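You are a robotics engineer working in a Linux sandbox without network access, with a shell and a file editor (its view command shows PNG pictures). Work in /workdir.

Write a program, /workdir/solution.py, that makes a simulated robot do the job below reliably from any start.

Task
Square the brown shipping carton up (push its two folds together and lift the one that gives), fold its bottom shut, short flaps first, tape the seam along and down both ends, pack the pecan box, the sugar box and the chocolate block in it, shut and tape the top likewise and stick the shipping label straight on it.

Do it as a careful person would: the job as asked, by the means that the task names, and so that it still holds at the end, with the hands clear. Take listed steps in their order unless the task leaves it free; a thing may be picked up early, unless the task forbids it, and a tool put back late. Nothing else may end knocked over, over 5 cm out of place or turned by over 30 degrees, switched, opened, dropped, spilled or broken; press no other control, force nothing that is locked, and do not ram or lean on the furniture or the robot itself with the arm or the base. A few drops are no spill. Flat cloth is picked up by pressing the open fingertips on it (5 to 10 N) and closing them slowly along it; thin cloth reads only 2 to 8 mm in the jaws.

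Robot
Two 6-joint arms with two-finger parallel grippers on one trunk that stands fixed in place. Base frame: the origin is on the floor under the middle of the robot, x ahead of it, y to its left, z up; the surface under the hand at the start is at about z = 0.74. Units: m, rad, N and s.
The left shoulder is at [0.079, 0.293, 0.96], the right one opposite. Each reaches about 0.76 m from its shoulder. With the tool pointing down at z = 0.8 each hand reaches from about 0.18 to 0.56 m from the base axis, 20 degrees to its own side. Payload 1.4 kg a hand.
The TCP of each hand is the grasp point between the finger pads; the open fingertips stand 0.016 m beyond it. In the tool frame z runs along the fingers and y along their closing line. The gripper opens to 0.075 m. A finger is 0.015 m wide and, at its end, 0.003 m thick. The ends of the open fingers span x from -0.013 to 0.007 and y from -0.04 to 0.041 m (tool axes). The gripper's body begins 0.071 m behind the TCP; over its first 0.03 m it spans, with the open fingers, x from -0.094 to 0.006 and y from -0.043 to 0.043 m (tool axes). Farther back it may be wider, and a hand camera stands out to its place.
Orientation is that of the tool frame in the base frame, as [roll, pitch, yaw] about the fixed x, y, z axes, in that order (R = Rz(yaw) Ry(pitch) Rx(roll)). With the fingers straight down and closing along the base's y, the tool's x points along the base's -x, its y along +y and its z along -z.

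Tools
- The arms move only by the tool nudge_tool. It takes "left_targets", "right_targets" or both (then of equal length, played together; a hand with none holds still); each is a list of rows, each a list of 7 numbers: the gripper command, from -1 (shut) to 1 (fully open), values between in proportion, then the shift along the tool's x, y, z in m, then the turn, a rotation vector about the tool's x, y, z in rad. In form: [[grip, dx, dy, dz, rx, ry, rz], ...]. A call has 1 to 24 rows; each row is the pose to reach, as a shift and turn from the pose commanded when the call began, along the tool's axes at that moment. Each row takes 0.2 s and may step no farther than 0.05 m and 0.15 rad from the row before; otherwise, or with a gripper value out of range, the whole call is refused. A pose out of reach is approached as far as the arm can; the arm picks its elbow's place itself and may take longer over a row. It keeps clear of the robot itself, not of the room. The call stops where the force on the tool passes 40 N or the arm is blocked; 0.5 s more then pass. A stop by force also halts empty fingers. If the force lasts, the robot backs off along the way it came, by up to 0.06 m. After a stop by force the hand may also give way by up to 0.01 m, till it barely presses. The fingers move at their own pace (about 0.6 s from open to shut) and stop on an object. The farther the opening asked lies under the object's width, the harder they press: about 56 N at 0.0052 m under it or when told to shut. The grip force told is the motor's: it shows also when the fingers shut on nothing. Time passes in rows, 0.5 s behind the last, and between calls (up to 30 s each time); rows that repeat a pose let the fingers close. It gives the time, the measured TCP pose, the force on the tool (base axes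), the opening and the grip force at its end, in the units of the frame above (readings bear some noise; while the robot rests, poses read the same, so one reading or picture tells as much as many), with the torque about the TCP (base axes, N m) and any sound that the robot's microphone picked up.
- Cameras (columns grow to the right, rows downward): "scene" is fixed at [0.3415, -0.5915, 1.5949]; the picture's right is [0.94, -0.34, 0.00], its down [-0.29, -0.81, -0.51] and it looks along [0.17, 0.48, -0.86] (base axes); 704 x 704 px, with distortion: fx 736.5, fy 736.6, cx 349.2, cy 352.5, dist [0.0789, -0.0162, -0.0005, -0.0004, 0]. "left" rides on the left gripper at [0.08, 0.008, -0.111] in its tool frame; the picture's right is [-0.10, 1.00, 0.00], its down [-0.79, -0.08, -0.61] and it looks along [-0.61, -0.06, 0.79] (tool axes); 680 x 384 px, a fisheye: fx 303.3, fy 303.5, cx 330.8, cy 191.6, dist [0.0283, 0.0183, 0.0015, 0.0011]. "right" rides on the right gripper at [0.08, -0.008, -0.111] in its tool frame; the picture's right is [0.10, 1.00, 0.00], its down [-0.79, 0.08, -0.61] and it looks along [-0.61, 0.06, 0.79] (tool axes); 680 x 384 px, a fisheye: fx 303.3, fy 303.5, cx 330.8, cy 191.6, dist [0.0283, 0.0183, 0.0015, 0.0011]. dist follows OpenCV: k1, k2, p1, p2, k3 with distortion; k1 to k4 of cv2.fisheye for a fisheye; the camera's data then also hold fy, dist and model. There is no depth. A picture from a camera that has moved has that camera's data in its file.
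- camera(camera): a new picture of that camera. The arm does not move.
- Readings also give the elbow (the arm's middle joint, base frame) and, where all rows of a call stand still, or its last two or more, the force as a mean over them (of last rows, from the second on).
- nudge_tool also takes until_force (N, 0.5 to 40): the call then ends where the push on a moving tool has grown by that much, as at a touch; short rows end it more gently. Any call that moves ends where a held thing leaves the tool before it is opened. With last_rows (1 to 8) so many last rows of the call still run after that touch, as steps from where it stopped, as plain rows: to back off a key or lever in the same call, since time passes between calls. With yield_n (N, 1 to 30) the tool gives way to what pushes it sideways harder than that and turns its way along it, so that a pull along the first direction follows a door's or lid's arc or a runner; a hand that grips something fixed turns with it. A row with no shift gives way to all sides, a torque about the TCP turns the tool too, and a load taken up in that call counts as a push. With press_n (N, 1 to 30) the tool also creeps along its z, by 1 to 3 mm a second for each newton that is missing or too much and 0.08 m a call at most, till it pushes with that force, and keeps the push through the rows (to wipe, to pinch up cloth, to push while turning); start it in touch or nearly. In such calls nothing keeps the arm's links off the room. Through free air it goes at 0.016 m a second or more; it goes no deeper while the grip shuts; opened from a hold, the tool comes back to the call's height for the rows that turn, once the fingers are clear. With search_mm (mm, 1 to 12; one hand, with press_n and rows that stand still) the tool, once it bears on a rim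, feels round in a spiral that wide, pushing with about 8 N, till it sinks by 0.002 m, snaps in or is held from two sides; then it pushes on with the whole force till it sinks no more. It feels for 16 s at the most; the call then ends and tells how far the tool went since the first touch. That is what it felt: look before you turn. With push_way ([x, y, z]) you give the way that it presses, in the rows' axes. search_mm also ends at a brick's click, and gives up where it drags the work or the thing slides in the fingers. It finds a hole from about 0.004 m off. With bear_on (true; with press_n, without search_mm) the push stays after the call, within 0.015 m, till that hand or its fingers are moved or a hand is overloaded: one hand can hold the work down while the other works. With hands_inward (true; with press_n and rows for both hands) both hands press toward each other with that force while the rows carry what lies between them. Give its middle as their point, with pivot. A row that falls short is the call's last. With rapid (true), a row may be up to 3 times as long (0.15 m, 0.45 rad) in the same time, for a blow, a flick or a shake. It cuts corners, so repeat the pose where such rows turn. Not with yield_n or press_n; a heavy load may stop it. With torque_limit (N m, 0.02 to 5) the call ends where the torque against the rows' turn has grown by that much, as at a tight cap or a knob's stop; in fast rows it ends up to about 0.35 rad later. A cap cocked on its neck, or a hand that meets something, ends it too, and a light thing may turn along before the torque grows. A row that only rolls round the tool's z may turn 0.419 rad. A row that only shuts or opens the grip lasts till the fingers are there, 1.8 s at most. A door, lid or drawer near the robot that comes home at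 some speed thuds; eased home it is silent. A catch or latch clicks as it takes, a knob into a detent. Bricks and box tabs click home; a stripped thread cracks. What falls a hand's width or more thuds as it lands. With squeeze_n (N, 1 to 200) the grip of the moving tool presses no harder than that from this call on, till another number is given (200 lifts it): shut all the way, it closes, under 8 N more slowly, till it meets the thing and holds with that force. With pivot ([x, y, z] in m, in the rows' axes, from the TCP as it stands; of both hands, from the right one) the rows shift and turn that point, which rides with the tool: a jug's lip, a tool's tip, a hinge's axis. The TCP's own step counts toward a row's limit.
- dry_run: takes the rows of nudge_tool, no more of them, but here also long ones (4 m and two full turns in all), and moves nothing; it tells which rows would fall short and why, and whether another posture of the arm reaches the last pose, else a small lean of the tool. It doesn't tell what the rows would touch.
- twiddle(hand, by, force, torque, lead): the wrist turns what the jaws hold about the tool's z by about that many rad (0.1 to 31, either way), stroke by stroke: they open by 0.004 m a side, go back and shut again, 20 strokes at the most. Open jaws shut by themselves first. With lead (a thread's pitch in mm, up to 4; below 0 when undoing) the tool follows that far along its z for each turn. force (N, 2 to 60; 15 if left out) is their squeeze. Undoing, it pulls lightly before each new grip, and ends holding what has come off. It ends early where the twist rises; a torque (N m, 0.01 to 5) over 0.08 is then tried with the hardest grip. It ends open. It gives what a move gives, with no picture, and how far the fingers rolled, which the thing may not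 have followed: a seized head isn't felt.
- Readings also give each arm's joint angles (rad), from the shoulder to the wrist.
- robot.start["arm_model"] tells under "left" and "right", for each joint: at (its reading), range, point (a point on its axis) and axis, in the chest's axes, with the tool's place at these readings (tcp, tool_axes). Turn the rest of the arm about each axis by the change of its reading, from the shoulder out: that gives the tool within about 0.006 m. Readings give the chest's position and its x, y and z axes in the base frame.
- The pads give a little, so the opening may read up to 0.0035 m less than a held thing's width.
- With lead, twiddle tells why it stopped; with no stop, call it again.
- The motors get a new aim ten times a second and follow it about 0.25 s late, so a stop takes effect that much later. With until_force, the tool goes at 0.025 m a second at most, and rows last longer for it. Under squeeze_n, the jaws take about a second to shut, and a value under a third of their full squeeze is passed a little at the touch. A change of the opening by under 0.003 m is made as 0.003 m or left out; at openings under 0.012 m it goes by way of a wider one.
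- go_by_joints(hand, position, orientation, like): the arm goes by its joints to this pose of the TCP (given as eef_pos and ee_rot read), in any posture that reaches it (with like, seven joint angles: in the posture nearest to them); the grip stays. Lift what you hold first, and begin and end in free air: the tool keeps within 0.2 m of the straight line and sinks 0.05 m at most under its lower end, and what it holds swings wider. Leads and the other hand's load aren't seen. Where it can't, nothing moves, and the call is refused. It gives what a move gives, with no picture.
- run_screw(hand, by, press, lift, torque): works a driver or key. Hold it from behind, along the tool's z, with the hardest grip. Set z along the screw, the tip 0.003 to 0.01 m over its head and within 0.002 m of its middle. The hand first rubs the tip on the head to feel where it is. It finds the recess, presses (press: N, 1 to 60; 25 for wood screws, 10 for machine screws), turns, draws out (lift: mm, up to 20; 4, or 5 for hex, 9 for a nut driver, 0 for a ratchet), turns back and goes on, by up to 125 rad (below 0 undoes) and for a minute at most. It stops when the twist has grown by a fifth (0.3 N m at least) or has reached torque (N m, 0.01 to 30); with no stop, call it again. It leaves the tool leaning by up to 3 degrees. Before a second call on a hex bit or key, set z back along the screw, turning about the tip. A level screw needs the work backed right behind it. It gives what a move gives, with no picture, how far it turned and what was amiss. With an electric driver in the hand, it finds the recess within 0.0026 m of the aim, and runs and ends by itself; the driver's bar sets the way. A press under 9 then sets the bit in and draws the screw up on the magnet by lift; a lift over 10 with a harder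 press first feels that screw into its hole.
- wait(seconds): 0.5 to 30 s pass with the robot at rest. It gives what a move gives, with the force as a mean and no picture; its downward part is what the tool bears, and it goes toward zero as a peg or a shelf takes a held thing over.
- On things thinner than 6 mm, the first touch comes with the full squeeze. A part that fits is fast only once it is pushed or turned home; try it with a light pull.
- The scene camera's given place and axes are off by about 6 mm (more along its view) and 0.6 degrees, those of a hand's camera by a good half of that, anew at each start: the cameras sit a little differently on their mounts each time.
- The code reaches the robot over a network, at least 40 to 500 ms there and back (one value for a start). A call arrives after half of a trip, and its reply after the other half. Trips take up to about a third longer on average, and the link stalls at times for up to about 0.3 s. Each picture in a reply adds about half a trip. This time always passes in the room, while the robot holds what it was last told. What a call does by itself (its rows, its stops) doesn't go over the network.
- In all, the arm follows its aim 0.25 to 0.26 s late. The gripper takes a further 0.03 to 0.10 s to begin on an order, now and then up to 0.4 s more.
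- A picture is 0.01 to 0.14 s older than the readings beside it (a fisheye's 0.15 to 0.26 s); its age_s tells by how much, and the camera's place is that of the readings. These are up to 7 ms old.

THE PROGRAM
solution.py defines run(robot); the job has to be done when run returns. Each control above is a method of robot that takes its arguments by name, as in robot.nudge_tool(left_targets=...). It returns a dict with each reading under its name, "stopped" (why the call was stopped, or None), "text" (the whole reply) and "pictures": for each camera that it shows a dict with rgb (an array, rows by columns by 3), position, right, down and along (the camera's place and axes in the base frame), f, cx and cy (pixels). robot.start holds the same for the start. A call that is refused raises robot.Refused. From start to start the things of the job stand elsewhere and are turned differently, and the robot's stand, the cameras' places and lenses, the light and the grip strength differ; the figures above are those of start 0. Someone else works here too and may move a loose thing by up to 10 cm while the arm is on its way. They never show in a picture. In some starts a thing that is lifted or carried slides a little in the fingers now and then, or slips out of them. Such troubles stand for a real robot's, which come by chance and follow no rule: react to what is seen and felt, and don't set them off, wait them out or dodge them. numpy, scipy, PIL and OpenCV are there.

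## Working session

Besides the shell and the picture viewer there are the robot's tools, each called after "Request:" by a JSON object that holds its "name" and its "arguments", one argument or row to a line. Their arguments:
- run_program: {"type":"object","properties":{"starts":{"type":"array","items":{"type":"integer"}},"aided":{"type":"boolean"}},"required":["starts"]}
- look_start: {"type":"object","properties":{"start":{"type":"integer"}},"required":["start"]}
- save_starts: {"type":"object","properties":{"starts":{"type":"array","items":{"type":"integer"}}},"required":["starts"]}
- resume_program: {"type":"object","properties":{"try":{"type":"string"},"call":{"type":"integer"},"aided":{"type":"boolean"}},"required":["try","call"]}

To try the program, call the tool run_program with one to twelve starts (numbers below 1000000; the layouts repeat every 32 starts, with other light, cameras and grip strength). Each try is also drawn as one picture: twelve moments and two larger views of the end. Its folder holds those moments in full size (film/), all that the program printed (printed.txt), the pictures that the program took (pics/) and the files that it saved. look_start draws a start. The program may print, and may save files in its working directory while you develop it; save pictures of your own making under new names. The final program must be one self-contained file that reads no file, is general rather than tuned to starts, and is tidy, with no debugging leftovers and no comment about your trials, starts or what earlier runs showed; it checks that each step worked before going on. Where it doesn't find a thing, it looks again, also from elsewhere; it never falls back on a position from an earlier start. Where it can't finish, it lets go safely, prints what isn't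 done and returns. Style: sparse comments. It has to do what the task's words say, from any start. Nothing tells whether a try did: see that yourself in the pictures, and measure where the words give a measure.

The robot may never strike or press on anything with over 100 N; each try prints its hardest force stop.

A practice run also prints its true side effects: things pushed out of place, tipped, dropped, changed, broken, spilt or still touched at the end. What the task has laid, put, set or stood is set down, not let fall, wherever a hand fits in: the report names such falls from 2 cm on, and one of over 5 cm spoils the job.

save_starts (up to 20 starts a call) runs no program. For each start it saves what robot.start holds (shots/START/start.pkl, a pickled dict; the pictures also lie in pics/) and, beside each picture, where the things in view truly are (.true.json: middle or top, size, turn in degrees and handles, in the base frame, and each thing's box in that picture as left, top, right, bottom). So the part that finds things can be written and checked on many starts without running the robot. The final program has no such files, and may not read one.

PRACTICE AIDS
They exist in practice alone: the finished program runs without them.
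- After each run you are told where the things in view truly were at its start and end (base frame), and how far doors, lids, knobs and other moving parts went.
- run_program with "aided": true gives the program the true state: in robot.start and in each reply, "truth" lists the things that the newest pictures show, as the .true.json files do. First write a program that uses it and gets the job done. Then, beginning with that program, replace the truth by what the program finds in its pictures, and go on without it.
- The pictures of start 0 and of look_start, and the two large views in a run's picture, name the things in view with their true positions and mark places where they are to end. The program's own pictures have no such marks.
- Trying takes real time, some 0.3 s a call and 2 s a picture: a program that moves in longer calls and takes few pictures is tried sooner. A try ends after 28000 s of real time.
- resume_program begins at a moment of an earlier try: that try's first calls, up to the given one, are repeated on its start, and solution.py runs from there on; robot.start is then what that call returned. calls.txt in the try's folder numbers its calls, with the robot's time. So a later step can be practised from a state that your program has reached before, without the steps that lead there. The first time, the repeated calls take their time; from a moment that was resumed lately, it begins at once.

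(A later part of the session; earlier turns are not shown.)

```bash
# ---------------------------------------------------------------- the job

class Job(Packer):

    def survey(self):
        self.calibrate()
        self.home = self.places['tape gun']
        self.nearest = min(self.places[name][0] for name in GOODS)

    def steps(self):
        return [('find the things', self.survey),
                ('square the carton up', self.square),
                ('stand it bottom up', self.stand_up),
                ("fold the bottom's short flaps", self.fold_short),
                ('shut and tape the bottom', self.seal),
                ('turn the carton over', self.turn_over),
                *((f'pack the {name}', partial(self.pack, name)) for name in GOODS),
                ("fold the top's short flaps", self.fold_short),
                ('shut and tape the top', self.seal),
                ('put the tape gun back', self.return_gun)]

    def let_go(self):
        for h in SIDE:
            with suppress(Trouble):
                self.load[h] = EMPTY
                self.withdraw(h, 0.06, max(self.opening[h], self.width(h) + 0.015) if self.width(h) > 0.001 else 0)

    def work(self):
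        steps = self.steps()
        for i, (name, step) in enumerate(steps):
            if self.skip(i): continue  # DEV
            for attempt in range(3):
                try:
                    step()
                    break
                except Trouble as trouble:
                    print(f'{name}: {trouble}')
                    self.failed(name, trouble)  # DEV
                    self.let_go()
            else:
                print('Not done:', '; '.join(name for name, _ in steps[i:]))
                return


def run(robot):
    return develop(robot)  # DEV
    Job(robot).work()
E
sed -i 's/^from typing import NamedTuple/from contextlib import suppress\nfrom functools import partial\nfrom typing import NamedTuple/' src/a_kin.py
cat > dev/hooks.py <<'E'


import base64, pickle, time, traceback
np.set_printoptions(precision=3, suppress=True, linewidth=200)
OUT = []


class Done(Exception): pass


class Spy:
    def __init__(s, robot): s.robot, s.start, s.n, s.truth, s.Refused = robot, robot.start, 0, {}, robot.Refused
    def __getattr__(s, name):
        def call(**kw):
            r = getattr(s.robot, name)(**kw); s.n += 1
            if name == 'camera': s.truth = {t['name'].replace('brown shipping carton', 'c'): t for t in r.get('truth') or []}
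            return r
        return call


def true_carton(T):
    walls = [n for n in T if n.endswith('wall')]
    if not walls: return None
    h = -unit(T[walls[0]]['axis']); a = None
    for n, t in T.items():
        if 'flap' not in n: continue
        s = n.split(); ax = np.array(t['axis']) * (1 if s[2] == 'top' else -1)
        if s[1] in ('front', 'back'): a = ax * (1 if s[1] == 'back' else -1); break
        a = np.cross(ax * (1 if s[1] == 'left' else -1), h) * -1
    if a is None: return None
    a = unit(a - h * (a @ h)); w = np.cross(h, a)
    th = T[walls[0]]['now'] if 'back' not in walls[0] else 180 - T[walls[0]]['now']
    off = {'left': 0.11175 * a, 'right': -0.11175 * a, 'back': 0.08175 * (-cos(th) * a + sin(th) * w)}
    c = np.mean([np.array(T[n]['centre']) - off[n.split()[1]] for n in walls], 0)
    return c, np.column_stack([a, w, h]), th, {''.join(x[0] for x in n.split()[1:3]): round(t['now']) for n, t in sorted(T.items()) if 'flap' in n}


def mm(v): return '(' + ' '.join('%d' % round(x * 1e3) for x in v) + ')'
def xyy(p): return '(%d %d %d)' % (round(p[0] * 1e3), round(p[1] * 1e3), round(p[2]))


class Dev(Job):
    pending = None
    def say(s, *a, quiet=False):
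        line = ' '.join(str(np.round(x, 3)) if isinstance(x, (np.ndarray, float)) else str(x) for x in a)
        print('#%d' % s.robot.n, line)
        if not quiet and LOUD(s.stage): OUT.append(line)
    def shoot(s, name):
        v = super().shoot(name); s.seen.update(s.robot.truth)
        s.shots.append(dict(n=s.robot.n, name=name, read=v.read, hands=v.hands, told=v.told, f=v.f, c=v.c, k=v.k, fisheye=v.fisheye, grey=v.grey, truth=s.robot.truth, stage=s.stage))
        return v
    def move(s, *a, **kw):
        s.seen = {}
        return super().move(*a, **kw)
    def truth_line(s):
        k = true_carton(s.seen)
        if k is None: return 'unseen'
        c, K, th, fl = k
        tilt = deg(np.arccos(np.abs(K[2]).max()))
        return 'c%s y%d th%d%s %s' % (mm(c), wrap(heading(K[:, 0]) - 90 if abs(K[2, 0]) < 0.7 else heading(K[:, 1]), 180), th, ' tilt%d' % tilt if tilt > 2 else '', ' '.join('%s%d' % x for x in fl.items() if abs(x[1]) > 2))
    def peek(s, tag, cam=None):
        hands = ' '.join('%s%s F%s' % (h[0], mm(s.tip(h)), s.push(h, s.tip(h)).round().astype(int)) for h in SIDE)
        if not PEEK(s.stage): return s.say(tag, hands, quiet=True)
        for c in [cam] if cam else ('scene', 'left', 'right'):
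            if cam or true_carton(s.seen) is None: s.shoot(c)
        things = ' '.join('%s%s y%d t%d' % (n[:3], mm(t['centre']), t['yaw'], t['tilt']) for n, t in s.seen.items() if n in GOODS and cam)
        s.say(tag, s.truth_line(), things); s.say('   ', hands, quiet=True)
    def peek_gun(s, k):
        if not PEEK(s.stage): return
        for c in ('scene', 'left', 'right'):
            s.shoot(c); t = s.seen.get('red tape gun'); K = true_carton(s.seen)
            if t and K: break
        else: return
        u = K[1][:, 0] * np.sign(K[1][:, 0] @ k.u); k = k._replace(c=K[0], R=frame(Z, cross(u, Z)))
        g = vec(*t['centre']); d = vec(*t['handles'][0]) - g
        beta = deg(np.arctan2(d[2], d @ k.u) + np.arctan2(0.017, 0.0935)); side = deg(np.arcsin(d @ k.v / 0.095))
        r = g + gun_axes(k, beta) @ ROLLER - k.at(0, 0, 0) - k.v * sin(side) * 0.14
        s.say('roller true', mm(k.R.T @ r), 'b%d s%d' % (beta, side), 'est', mm(s.last_at), s.truth_line())
    def log_stroke(s, st, want, at, g, G):
        s.last_at = at
        s.say('stroke', np.array(want), 'e', mm(at - vec(0, *want[:2])), 'F', (st.k.R.T @ s.push('right', g + G @ ROLLER, (g + G @ GUN_MIDDLE, GUN_WEIGHT * Z))).round(1), s.reply.get('heard') or '', quiet=True)
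    def log_match(s, name, guess, place, share, length):
        T, e = {**s.first, **s.seen}, ''
        t = T.get({'tape gun': 'red tape gun', 'label': 'shipping label', 'flat carton': 'c back wall'}.get(name, name))
        if t:
            p = vec(*t['centre'][:2], t['yaw'] + 90 * (name == 'label'))
            if name == 'flat carton': yaw = heading(-vec(*t['axis'])); p = vec(*(vec(*t['centre']) + Rz(yaw) @ Y * 0.08)[:2], yaw)
            e = xyy(vec(*(place - p)[:2], wrap(place[2] - p[2], 180)))
        s.say('saw', name[:7], xyy(place), 'e' + e, '%.2f %.1f' % (share, length), quiet=share > 0.7 and name != 'flat carton')
    def log_carton(s, guess, k, share, length):
        s.say('saw k', xyy(k.place), 'sk%d' % k.skew, np.round(k.upper).astype(int), '%.2f %.1f' % (share, length), '|', s.truth_line())
    def checkpoint(s, tag):
        d = {k: v for k, v in s.__dict__.items() if k not in ('robot', 'reply', 'shots', 'seen', 'rig', 'carton')}
        d.update(error=s.rig.error, grey=s.rig.grey, k=s.carton and tuple(s.carton), calls=s.robot.n)
        pickle.dump(d, open('ck_%s%s.pkl' % (s.stage, tag), 'wb'))
        print('CK %s%s call %d time %.0f real %.0f' % (s.stage, tag, s.robot.n, s.reply['time'], time.time() - s.t0))
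    def skip(s, i):
        if i < s.stage: return True
        s.stage = i; s.checkpoint(''); OUT.append('[%d]' % i)
        if i > LAST: raise Done
    def failed(s, name, trouble):
        OUT.append('FAIL %s: %s' % (name, str(trouble)[:150])); print(traceback.format_exc()[-900:])
        if STRICT: s.shoot('scene'); raise Done


def develop(robot):
    job = Dev(Spy(robot)); job.shots, job.seen, job.stage = [], {}, 0
    job.first = {t['name'].replace('brown shipping carton', 'c'): t for t in robot.start.get('truth') or []}
    if STATE:
        d = pickle.loads(base64.b64decode(STATE)); job.rig.error, job.rig.grey, k = d.pop('error'), d.pop('grey'), d.pop('k')
        job.carton, job.robot.n = k and Carton(*k), d.pop('calls'); job.__dict__.update(d)
    job.t0 = time.time()
    try:
        BODY(job) if BODY else job.work()
    except Done: pass
    except Exception: OUT.append(traceback.format_exc()[-600:])
    pickle.dump((job.shots, job.rig.error), open('shots.pkl', 'wb'))
    print(' ' * 3000 + '\n' + '\n'.join(OUT)[-TAIL:] + '\ncalls %d time %.0f real %.0f' % (job.robot.n, job.reply['time'], time.time() - job.t0))
E
cat > dev/build.py <<'E'
"""build.py final | [last=N] [peek=1,2] [loud=1,2] [strict=0] [from=RUN:ck] [body=file] [tail=N]"""
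import sys,glob,base64
src=''.join(open(f).read() for f in sorted(glob.glob('/workdir/src/[a-x]_*.py')))
if sys.argv[1:]==['final']:
    src=''.join(l for l in src.splitlines(True) if not l.rstrip().endswith('# DEV'))
else:
    o=dict(a.split('=') for a in sys.argv[1:]); st=''
    if 'from' in o:
        run,ck=o['from'].split(':'); st=base64.b64encode(open(glob.glob(f'/workdir/runs/{run}*')[0]+f'/ck_{ck}.pkl','rb').read()).decode()
        import pickle; print('resume',glob.glob(f'/workdir/runs/{run}*')[0],'call',pickle.loads(base64.b64decode(st))['calls'])
    src+=open('/workdir/dev/hooks.py').read()
    src+=f"\nSTATE={st!r}\nLAST={o.get('last',99)}\nSTRICT={o.get('strict',1)}\nTAIL={o.get('tail',1500)}\nPEEK=lambda i:i in [{o.get('peek','')}]\nLOUD=lambda i:i in [{o.get('loud',o.get('peek',''))}]\nBODY=None\n"
    if 'body' in o: src+=open(f"/workdir/dev/{o['body']}.py").read()
compile(src,'s','exec'); open('/workdir/solution.py','w').write(src)
E
python3 dev/build.py last=1
```

```text
(no output)
```

```bash
cd /workdir; ls; ls src dev runs | head -120; wc -l src/*.py
```

```text
dev
pics
runs
shots
solution.py
src
start0
dev:
aid.py
box.py
build.py
cam.py
e1.py
e10.py
e11.py
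e12.py
e13.py
e14.py
e15.py
e16.py
e17.py
e18.py
e19.py
e2.py
e20.py
e21.py
e22.py
e23.py
e24.py
e25.py
e26.py
e27.py
e28.py
e3.py
e4.py
e5.py
e6.py
e7.py
e8.py
e9.py
fake.py
gz.py
hooks.py
kin.py
lib.py
lib0.py
mk.py
mont.py
mot.py
off.py
pk.py
plan.py
tp.py

runs:
003_start2
004_start2
005_start27
006_start27
007_start27
008_start27
009_start27
010_start27
011_start27
012_start27
013_start27
014_start27
015_start27
016_start27
017_start27
018_start27
019_start27
020_start27
021_start27
022_start27
023_start27
024_start27
025_start27
026_start27
027_start27
028_start27
029_start27
030_start27
031_start27
032_start27
033_start27
034_start27
035_start27
036_start27
037_start27
038_start27
039_start27
040_start27
041_start27
042_start27
043_start27
044_start27
045_start27
046_start27
047_start27
048_start27
049_start27
050_start27
051_start27
052_start27
053_start27
054_start27
055_start27
056_start27
057_start27
058_start27
059_start27
060_start27
061_start27
062_start27
063_start27
064_start13
064_start19
064_start21
064_start30
064_start4
064_start6

src:
a_kin.py
b_see.py
c_things.py
  217 src/a_kin.py
  274 src/b_see.py
  136 src/c_things.py
  186 src/d_body.py
  136 src/e_look.py
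  377 src/f_fold.py
  234 src/g_tape.py
  111 src/h_pack.py
   47 src/x_job.py
 1718 total
```

```bash
cd /workdir; cat src/a_kin.py src/b_see.py
```

```text
"""Squares a flat carton, tapes its bottom, packs it, tapes its top and labels it."""
import itertools
from contextlib import suppress
from functools import partial
from typing import NamedTuple

import cv2
import numpy as np
from scipy.spatial.distance import cdist
from scipy.spatial.transform import Rotation

X, Y, Z = np.eye(3)
SIDE = {'left': 1, 'right': -1}
OTHER = {'left': 'right', 'right': 'left'}
TABLE = 0.74
rad, deg, norm = np.radians, np.degrees, np.linalg.norm


class Trouble(Exception):
    """A step that did not work out."""


# ---------------------------------------------------------------- geometry

def vec(*a):
    return np.array(a, float)


def unit(v):
    return np.asarray(v, float) / norm(v)


def sin(degrees):
    return np.sin(rad(degrees))


def cos(degrees):
    return np.cos(rad(degrees))


def wrap(degrees, period=360):
    return (degrees + period / 2) % period - period / 2


def rotv(v):
    return cv2.Rodrigues(np.asarray(v, float))[0]


def logr(R):
    return Rotation.from_matrix(R).as_rotvec()


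def Rx(degrees):
    return rotv(X * rad(degrees))


def Ry(degrees):
    return rotv(Y * rad(degrees))


def Rz(degrees):
    return rotv(Z * rad(degrees))


def cross(a, b):
    return vec(a[1] * b[2] - a[2] * b[1], a[2] * b[0] - a[0] * b[2], a[0] * b[1] - a[1] * b[0])


def frame(z, x):
    z = unit(z)
    x = unit(x - z * (x @ z))
    return np.column_stack([x, cross(z, x), z])


def heading(v):
    return deg(np.arctan2(v[1], v[0]))


def box(centre, size, R=np.eye(3)):
    return np.asarray(centre, float), R, np.asarray(size, float) / 2


def placed(boxes, p, R):
    return [(p + R @ c, R @ A, half) for c, A, half in boxes]


def distance(boxes, P):
    """How far each point lies outside the nearest box."""
    c, R, half = (np.array(column) for column in zip(*boxes))
    d = np.abs((P - c[:, None]) @ R) - half[:, None]
    return (norm(np.maximum(d, 0), axis=-1) + np.minimum(d.max(-1), 0)).min(0)


def lattice(boxes, step):
    """Points that fill the boxes."""
    out = []
    for c, R, half in boxes:
        ticks = [np.linspace(-h, h, int(2 * h / step) + 2) if h > 0.003 else [0] for h in half]
        out.append(c + np.array(list(itertools.product(*ticks))) @ R.T)
    return np.vstack(out)


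def balls(a, b, n, r, r2=None):
    return np.column_stack([np.linspace(a, b, n), np.linspace(r, r2 or r, n)])


def apart(A, B):
    """The gap between two sets of balls."""
    return (cdist(A[:, :3], B[:, :3]) - A[:, 3:] - B[:, 3]).min()


# ---------------------------------------------------------------- the arms

DOWN = frame(-Z, -X)
TIP = vec(0, 0, 0.016)
LOW = vec(-2.583, -1.536, 0.035, -1.536, 0.035, -2.059)
HIGH = vec(3.019, 2.059, 3.054, 1.536, 3.107, 2.059)
STIFFNESS = vec(80, 80, 80, 10, 10, 10)
TRUNK = [box([0, 0, 0.8], [0.1, 0.1, 1.6]), box([0.055, 0, 0.872], [0.21, 0.9, 0.044]),
         *(box([0.06, y, 0.95], [0.11, 0.11, 0.12]) for y in (-0.3, 0.3))]


def ik(h, p, R):
    """Joint angles for a tool pose, and the least distance to a joint limit (below 0: out of reach)."""
    s, z = SIDE[h], R[:, 2]
    w = p - 0.1663 * z - 0.044 * R[:, 0] - vec(0.06, 0.3 * s, 0.96)
    az = np.arctan2(w[1], w[0])
    e, n = vec(np.cos(az), np.sin(az), 0), vec(-np.sin(az), np.cos(az), 0)
    pitch = np.arctan2(z @ e, z[2]) % (2 * np.pi)
    a, b = w @ e - 0.02 - 0.074 * np.sin(pitch), w[2] - 0.074 * np.cos(pitch)
    l1, l2 = 0.264, np.hypot(0.06, 0.245)
    c = (a * a + b * b - l1 * l1 - l2 * l2) / (2 * l1 * l2)
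    bend = np.arccos(np.clip(c, -1, 1))
    q2 = np.arctan2(a, b) - np.arctan2(l2 * np.sin(bend), l1 + l2 * np.cos(bend))
    q3 = bend + np.arctan2(0.06, 0.245)
    x0 = np.cos(pitch) * e - np.sin(pitch) * Z
    q6 = -s * np.arctan2(R[:, 0] @ cross(z, x0), R[:, 0] @ x0)
    q = vec(-s * az, q2, q3, pitch - q2 - q3, np.arccos(np.clip(-s * (z @ n), -1, 1)), q6)
    return q, min((q - LOW).min(), (HIGH - q).min(), (bend if c < 1 else 3 * (1 - c)) - 0.15)


def links(h, q):
    """Shoulder, elbow, fourth joint and wrist."""
    e = vec(np.cos(q[0]), -SIDE[h] * np.sin(q[0]), 0)
    upper, fore, across, last = (np.sin(t) * e + np.cos(t) * Z
                                 for t in (q[1], q[1] + q[2], q[1] + q[2] + np.pi / 2, q[1] + q[2] + q[3]))
    shoulder = vec(0.06, 0.3 * SIDE[h], 0.96) + 0.02 * e
    elbow = shoulder + 0.264 * upper
    fourth = elbow + 0.245 * fore - 0.06 * across
    return shoulder, elbow, fourth, fourth + 0.074 * last


def fk(h, q):
    s = SIDE[h]
    R = rotv(Z * -s * q[0]) @ rotv(Y * q[1:4].sum()) @ rotv(X * s * (np.pi / 2 - q[4])) @ rotv(Z * -s * q[5])
    return links(h, q)[3] + 0.1663 * R[:, 2] + 0.044 * R[:, 0], R


def axes(h, q):
    """A point on each joint's axis, and its direction."""
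    s = SIDE[h]
    shoulder, elbow, fourth, wrist = links(h, q)
    A = rotv(Z * -s * q[0])
    B = A @ rotv(Y * q[1:4].sum())
    z = B @ rotv(X * s * (np.pi / 2 - q[4])) @ Z
    return (np.array([vec(0.06, 0.3 * s, 0.96), shoulder, elbow, fourth, wrist, wrist]),
            np.array([-s * Z, A @ Y, A @ Y, A @ Y, -s * B @ X, -s * z]))


def torques(h, q, point, force):
    P, A = axes(h, q)
    return (A * np.cross(point - P, force)).sum(1)


def own_weight(h, q):
    """Roughly the torques that the arm's weight puts on its joints."""
    P, A = axes(h, q)
    p, R = fk(h, q)
    middles = np.array([(P[1] + P[2]) / 2, (P[2] + P[3]) / 2, (P[3] + P[4]) / 2, p + R @ vec(-0.04, 0, -0.11)])
    borne = vec(14, 10, 4.5, 8) * (np.arange(6)[:, None] < [2, 3, 4, 6])
    levers = borne @ middles - borne.sum(1)[:, None] * P
    return A[:, 1] * levers[:, 0] - A[:, 0] * levers[:, 1]


def loaded(h, p, R, *loads):
    """The pose to command so that the soft arm rests at (p, R) while it exerts these (point, force) loads."""
    q = ik(h, p, R)[0]
    return fk(h, q + sum(torques(h, q, point, force) for point, force in loads) / STIFFNESS)


def touch(h, point, R, force=np.zeros(3), at=TIP):
    """The command that brings the tool's point `at` to `point`, pushing with `force`."""
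    return loaded(h, point - R @ at, R, (point, force))


def back(pose, by):
    return pose[0] - by * pose[1][:, 2], pose[1]


def hand_balls(width):
    """The gripper with its camera as balls (x, y, z, radius) in the tool frame."""
    parts = [balls([-0.044, 0, -0.11], [-0.044, 0, -0.15], 3, 0.03), balls([0, 0, -0.118], [0.08, 0, -0.115], 6, 0.01, 0.019)]
    for s, (x0, x1) in itertools.product((-1, 1), ((0.002, -0.005), (-0.004, -0.044), (-0.008, -0.083))):
        parts.append(balls([x0, s * (width / 2 + 0.002), 0.012], [x1, s * (width / 2 + 0.012), -0.052], 7, 0.005, 0.013))
    parts += [balls([-0.081, y, -0.086], [-0.007, y, -0.086], 5, 0.017) for y in (-0.029, 0, 0.029)]
    return np.vstack(parts)


def arm_balls(h, q, hand):
    p, R = fk(h, q)
    shoulder, elbow, fourth, wrist = links(h, q)
    motor = unit(cross(rotv(Z * -SIDE[h] * q[0]) @ Y, wrist - fourth))
    return np.vstack([np.column_stack([p + hand[:, :3] @ R.T, hand[:, 3]]),
                      balls(shoulder, elbow, 5, 0.05), balls(elbow, fourth, 8, 0.05, 0.04), balls(fourth, wrist, 2, 0.04),
                      balls(wrist - 0.03 * motor, wrist - 0.065 * motor, 2, 0.037)])


# ---------------------------------------------------------------- cameras

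JOINT_DOUBT = rad(vec(1, 1, 1, 2.5, 2.5, 2.5))
SAG_DOUBT = rad(vec(0.01, 0.06, 0.08, 1, 0.7, 0.5))
MOUNT_DOUBT = vec(0.003, 0.003, 0.003, 0.007, 0.007, 0.007)
SCENE_DOUBT = vec(0.008, 0.008, 0.01, 0.012, 0.012, 0.012)
SHOT_DOUBT = vec(0.001, 0.001, 0.001, 0.004, 0.004, 0.004)
TABLE_POINTS = lattice([box([0.48, 0, TABLE], [0.32, 1, 0])], 0.018)


class Rig:
    """What the readings are off by: each arm's joint zeros, sag and camera mount, and the scene camera's place."""
    PART = {'left': slice(0, 18), 'right': slice(18, 36), 'scene': slice(36, 42)}
    DOUBT = np.r_[np.tile(np.r_[JOINT_DOUBT, SAG_DOUBT, MOUNT_DOUBT], 2), SCENE_DOUBT]

    def __init__(self):
        self.error = np.zeros(len(self.DOUBT))
        self.grey = {name: vec(100, 100, 100) for name in self.PART}

    def offsets(self, h, q):
        error = self.error[self.PART[h]]
        return error[:6] + error[6:12] * own_weight(h, q)

    def joints(self, h, read):
        """The true joint angles at a pose as the robot reads it."""
        q = ik(h, *read)[0]
        return q + self.offsets(h, q)

    def reading(self, h, pose):
        """What the robot reads at a true pose."""
        q = ik(h, *pose)[0]
        return fk(h, q - self.offsets(h, q - self.offsets(h, q)))


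class View:
    """One picture, with the robot's posture when it was taken."""

    def __init__(self, name, picture, read, hands, rig):
        self.name, self.read, self.hands, self.rig = name, read, hands, rig
        u, _, v = np.linalg.svd(np.column_stack([picture['right'], picture['down'], picture['along']]))
        self.told = vec(*picture['position']), u @ v
        self.f, self.c = vec(picture['f'], picture.get('fy', picture['f'])), vec(picture['cx'], picture['cy'])
        self.k, self.fisheye = vec(*picture.get('dist', [0] * 5)), picture.get('model') == 'fisheye'
        self.rgb = cv2.GaussianBlur(np.asarray(picture['rgb'])[..., :3].astype(np.float32), (0, 0), 0.8)
        self.size = vec(self.rgb.shape[1], self.rgb.shape[0])
        self.maps = {}
        self.place()
        self.grey = rig.grey[name] = self.table_grey()

    def place(self, slip=np.zeros(6)):
        """Sets the camera's pose, and how it shifts and turns with each of the rig's errors."""
        error, (p, R), self.chain = self.rig.error[Rig.PART[self.name]], self.told, np.eye(6)
        self.q = {h: self.rig.joints(h, self.read[h]) for h in SIDE}
        if self.name in SIDE:
            (p0, R0), (p1, R1) = self.read[self.name], fk(self.name, self.q[self.name])
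            p, R = p1 + R1 @ R0.T @ (p - p0), R1 @ R0.T @ R
            P, A = axes(self.name, self.q[self.name])
            turns = np.vstack([np.cross(A, p - P).T, A.T])
            self.chain = np.hstack([turns, turns * own_weight(self.name, self.q[self.name]), np.kron(np.eye(2), R1)])
        twist = self.chain[:, -6:] @ error[-6:] + slip
        self.p, self.R = p + twist[:3], rotv(twist[3:]) @ R

    def project(self, P):
        q, k = (P - self.p) @ self.R, self.k
        if self.fisheye:
            r = np.maximum(np.hypot(q[..., 0], q[..., 1]), 1e-9)
            t = np.minimum(np.arctan2(r, q[..., 2]), 1.5)
            return q[..., :2] * (t * np.polyval([*k[3::-1], 1], t * t) / r)[..., None] * self.f + self.c
        x, y = np.moveaxis(np.clip(q[..., :2] / np.maximum(q[..., 2:], 1e-3), -1.2, 1.2), -1, 0)
        r2 = x * x + y * y
        g = 1 + r2 * (k[0] + r2 * (k[1] + r2 * k[4]))
        return np.stack([x * g + 2 * k[2] * x * y + k[3] * (r2 + 2 * x * x),
                         y * g + k[2] * (r2 + 2 * y * y) + 2 * k[3] * x * y], -1) * self.f + self.c

    def inside(self, uv, rim=3):
        within = ((uv > rim) & (uv < self.size - 1 - rim)).all(-1)
        return within & (norm(uv - self.c, axis=-1) < 1.1 * self.f[0] - rim)

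    def robot(self):
        B = np.vstack([arm_balls(h, self.q[h], self.hands[h]) for h in SIDE])
        return B[norm(B[:, :3] - self.p, axis=1) > B[:, 3] + 0.04]

    def hidden(self, P, boxes=(), margin=0.006):
        """Which points the robot or one of the boxes hides."""
        B = self.robot()
        to, far = B[:, :3] - self.p, norm(P - self.p, axis=-1)
        along = np.clip((P - self.p) / far[:, None] @ to.T, 0, far[:, None])
        miss = (to * to).sum(1) - 2 * along * ((P - self.p) / far[:, None] @ to.T) + along * along
        grown = [(c, R, half + margin) for c, R, half in [*boxes, *TRUNK]]
        return (miss < (B[:, 3] + margin) ** 2).any(1) | (struck(self.p, P, grown) < 1)

    def table_grey(self):
        """The colour that the bare table has in this picture, else the one that it had before."""
        uv = self.project(TABLE_POINTS)
        u, v = uv[self.inside(uv) & ~self.hidden(TABLE_POINTS)].astype(int).T
        rgb, grey = self.rgb[v, u] + 1, self.rig.grey[self.name]
        for within in (0.16, 0.08, 0.05):
            plain = rgb[norm(rgb / rgb.mean(1, keepdims=True) - grey / grey.mean(), axis=1) < within]
            if len(plain) < 80:
                break
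            grey = np.median(plain / plain.mean(1, keepdims=True), 0) * np.median(plain.mean(1))
        return grey

    def map(self, colour):
        """How much each pixel is of this colour, from 0 to 1."""
        if colour not in self.maps:
            rgb = self.rgb / self.grey.astype(np.float32) + 0.03
            total = rgb.sum(-1)
            r, g, b = np.moveaxis(rgb / total[..., None], -1, 0)
            self.maps[colour] = COLOURS[colour](r - b, r - g, total / 3).astype(np.float32)
        return self.maps[colour]

    def sample(self, colour, uv):
        flat = uv.reshape(-1, 2).astype(np.float32)
        pad = np.vstack([flat, np.zeros((-len(flat) % 1024, 2), np.float32)]).reshape(-1, 1024, 2)
        return cv2.remap(self.map(colour), pad, None, cv2.INTER_LINEAR).ravel()[:len(flat)].reshape(uv.shape[:-1])


def ramp(x, low, high):
    return np.clip((x - low) / (high - low), 0, 1)


COLOURS = {
    'warm': lambda warm, red, light: ramp(warm, 0.01, 0.15),
    'card': lambda warm, red, light: ramp(warm, 0.05, 0.14) * ramp(warm - 1.5 * red, -0.01, 0.03),
    'orange': lambda warm, red, light: ramp(warm, 0.23, 0.3) * ramp(warm - red, 0.06, 0.12),
    'red': lambda warm, red, light: ramp(red - 0.55 * warm, 0.01, 0.07),
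    'blue': lambda warm, red, light: ramp(-warm, 0.05, 0.14) * ramp(light, 0.3, 0.6),
    'blue or white': lambda warm, red, light: np.maximum(ramp(-warm, 0.02, 0.14), ramp(light, 1.2, 1.7)),
    'white': lambda warm, red, light: ramp(light, 1.1, 1.7),
    'slate': lambda warm, red, light: ramp(-warm, 0.005, 0.045) * ramp(-light, -1.1, -0.85),
}


def struck(eye, P, boxes):
    """Where the rays from the eye through the points first meet a box, as a share of the way to the point."""
    first = np.full(len(P), np.inf)
    for c, R, half in boxes:
        o, d = (eye - c) @ R, (P - eye) @ R + 1e-12
        a, b = (-half - o) / d, (half - o) / d
        enter, leave = np.minimum(a, b).max(1), np.maximum(a, b).min(1)
        first = np.where((enter < leave) & (enter > 0), np.minimum(first, enter), first)
    return first


# ---------------------------------------------------------------- fitting shapes to pictures

def edge_marks(boxes, step):
    """Places along the boxes' edges: (box, point in its half sizes, axis of the edge)."""
    marks = []
    for i, (_, _, half) in enumerate(boxes):
        for axis, signs in itertools.product(range(3), itertools.product((-1, 1), repeat=2)):
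            n = int(round(2 * half[axis] / step))
            marks += [(i, np.insert(vec(*signs), axis, (2 * j + 1) / n - 1), axis) for j in range(n)]
    return [np.array(column) for column in zip(*marks)]


def marked(boxes, marks):
    c, R, half = (np.array(column)[marks[0]] for column in zip(*boxes))
    return c + np.einsum('nij,nj->ni', R, half * marks[1]), R[np.arange(len(R)), :, marks[2]]


def outline(view, boxes, marks, cover):
    """The marks that lie on the visible outline, with their pixels and outward normals."""
    P, along = marked(boxes, marks)
    keep = np.flatnonzero(view.inside(view.project(P), 6))
    P, side = P[keep], np.cross(along[keep], P[keep] - view.p) / view.f[0]
    hit = np.array([np.isfinite(struck(view.p, P + t * side, boxes)) for t in (-4, -1.5, -0.3, 0.3, 1.5, 4)])
    sign = (hit[1] & ~hit[3:].any(0)) * 1 - (hit[4] & ~hit[:3].any(0))
    good = (sign != 0) & (norm(side, axis=1) * view.f[0] > 0.2 * norm(P - view.p, axis=1))
    good[good] = ~view.hidden(P[good], cover)
    keep, P, side = keep[good], P[good], side[good] * sign[good, None]
    uv = view.project(P)
    normal = (view.project(P + 1e-4 * along[keep]) - uv) @ [[0, 1], [-1, 0]]
    normal *= np.sign((normal * (view.project(P + side) - uv)).sum(1, keepdims=True)) / norm(normal, axis=1, keepdims=True)
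    return keep, uv, normal


def find_edges(view, colour, uv, normal, reach):
    """How far out along each normal the colour ends; NaN where it doesn't."""
    t = np.arange(-reach - 4, reach + 5)
    line = uv[:, None] + t[:, None] * normal[:, None]
    profile = np.where(view.inside(line, 1), view.sample(colour, line), np.nan)
    drop = np.lib.stride_tricks.sliding_window_view(profile, 7, axis=1) @ vec(0.2, 0.4, 0.4, 0, -0.4, -0.4, -0.2)
    drop, t, rows = np.nan_to_num(drop), t[3:-3], np.arange(len(uv))
    i = 1 + np.argmax((drop * (1 - 0.5 * (t / (reach + 1)) ** 2))[:, 1:-1], axis=1)
    a, b, c = drop[rows, i - 1], drop[rows, i], drop[rows, i + 1]
    return np.where(b > 0.25, t[i] + np.clip((a - c) / (2 * np.minimum(a - 2 * b + c, -1e-6)), -1, 1), np.nan)


def fit(views, shape, guess, doubt, cover=(), reach=(14, 8, 4, 3), step=0.012, rig=None):
    """Moves shape(values), a dict of boxes by colour, onto its outline in the views; with rig, corrects that too.

    Returns the values, the share of the outline that was found where it should be, and the length looked at.
    """
    n, values, slips = len(guess), np.array(guess, float), np.zeros((len(views), 6))
    marks = {colour: edge_marks(boxes, step) for colour, boxes in shape(values).items()}
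    prior = 1 / np.r_[doubt, Rig.DOUBT if rig else [], np.tile(SHOT_DOUBT, len(views))] ** 2
    for far in reach:
        parts, rows, misses = shape(values), [], []
        tried = [shape(values + 1e-3 * d) for d in np.diag(doubt)]
        for colour, boxes in parts.items():
            P = marked(boxes, marks[colour])[0]
            dP = np.stack([(marked(t[colour], marks[colour])[0] - P) / (1e-3 * d) for t, d in zip(tried, doubt)], -1)
            for i, view in enumerate(views):
                keep, uv, normal = outline(view, boxes, marks[colour], cover)
                if not len(keep):
                    continue
                G = np.column_stack([((view.project(P[keep] + 1e-5 * e) - uv) * normal).sum(1) / 1e-5 for e in np.eye(3)])
                twist = -np.hstack([G, np.cross(P[keep] - view.p, G)])
                J = np.zeros((len(keep), len(prior)))
                J[:, :n] = np.einsum('ni,nij->nj', G, dP[keep])
                J[:, len(prior) - 6 * (len(views) - i):][:, :6] = twist
                if rig:
                    J[:, n:][:, Rig.PART[view.name]] = twist @ view.chain
                rows.append(J)
                misses.append(find_edges(view, colour, uv, normal, far))
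        if not rows:
            return values, 0.0, 0.0
        J, miss = np.vstack(rows), np.concatenate(misses)
        found = np.isfinite(miss)
        J, miss, move = J[found], miss[found], np.zeros(len(prior))
        now = np.r_[values - guess, rig.error if rig else [], slips.ravel()]
        for scale in np.geomspace(far, max(1, far / 5), 4):
            w = 1 / (4 + far) / (1 + ((miss - J @ move) / scale) ** 2) ** 2
            move = np.linalg.solve(J.T * w @ J + np.diag(prior), J.T * w @ miss - prior * now)
        values = values + move[:n]
        slips += move[-slips.size:].reshape(slips.shape)
        if rig:
            rig.error += move[n:-slips.size]
        for view, slip in zip(views, slips):
            view.place(slip)
    fit.slips = slips  # DEV
    for view in views:
        view.place()
    return values, (np.abs(miss - J @ move) < 2).sum() / len(found), step * len(found)


def search(views, parts, centre, spread, tries=1500):
    """The (x, y, yaw) about centre at which the parts, a dict of boxes by colour, best lie on their colours."""
    rng = np.random.default_rng(0)
    clouds = {}
    for colour, boxes in parts.items():
        P = lattice([(c, R, half * 0.92) for c, R, half in boxes], max(half.max() for _, _, half in boxes) / 5)
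        clouds[colour] = P[rng.permutation(len(P))[:160]]
    clear = []
    for view in views:
        mask = np.ones(view.rgb.shape[:2], np.uint8)
        B = view.robot()
        B = B[(B[:, :3] - view.p) @ view.R[:, 2] > 0.02]
        for (u, v), r in zip(view.project(B[:, :3]), view.f[0] * (B[:, 3] + 0.004) / norm(B[:, :3] - view.p, axis=1)):
            cv2.circle(mask, (int(u), int(v)), int(r), 0, -1)
        clear.append(mask)

    def score(poses):
        c, s, total = cos(poses[:, 2:]), sin(poses[:, 2:]), 0
        for colour, P in clouds.items():
            W = np.stack([poses[:, :1] + c * P[:, 0] - s * P[:, 1], poses[:, 1:2] + s * P[:, 0] + c * P[:, 1], 0 * c + P[:, 2]], -1)
            for view, mask in zip(views, clear):
                uv = view.project(W)
                u, v = np.moveaxis(np.clip(uv, 0, view.size - 1).astype(int), -1, 0)
                total = total + (view.inside(uv) * mask[v, u] * (view.map(colour)[v, u] - 0.35)).mean(1)
        return total / len(clouds)

    poses = vec(*centre) + rng.uniform(-1, 1, (tries, 3)) * spread
    shake = np.minimum(spread, vec(0.02, 0.02, 25))
    for _ in range(7):
        scores = score(poses)
        best = poses[np.argsort(-scores)[:20]]
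        poses = np.vstack([best, np.repeat(best, 12, 0) + rng.normal(size=(240, 3)) * shake])
        poses, shake = np.clip(poses, np.subtract(centre, spread), np.add(centre, spread)), shake * 0.65
    return best[0]
```

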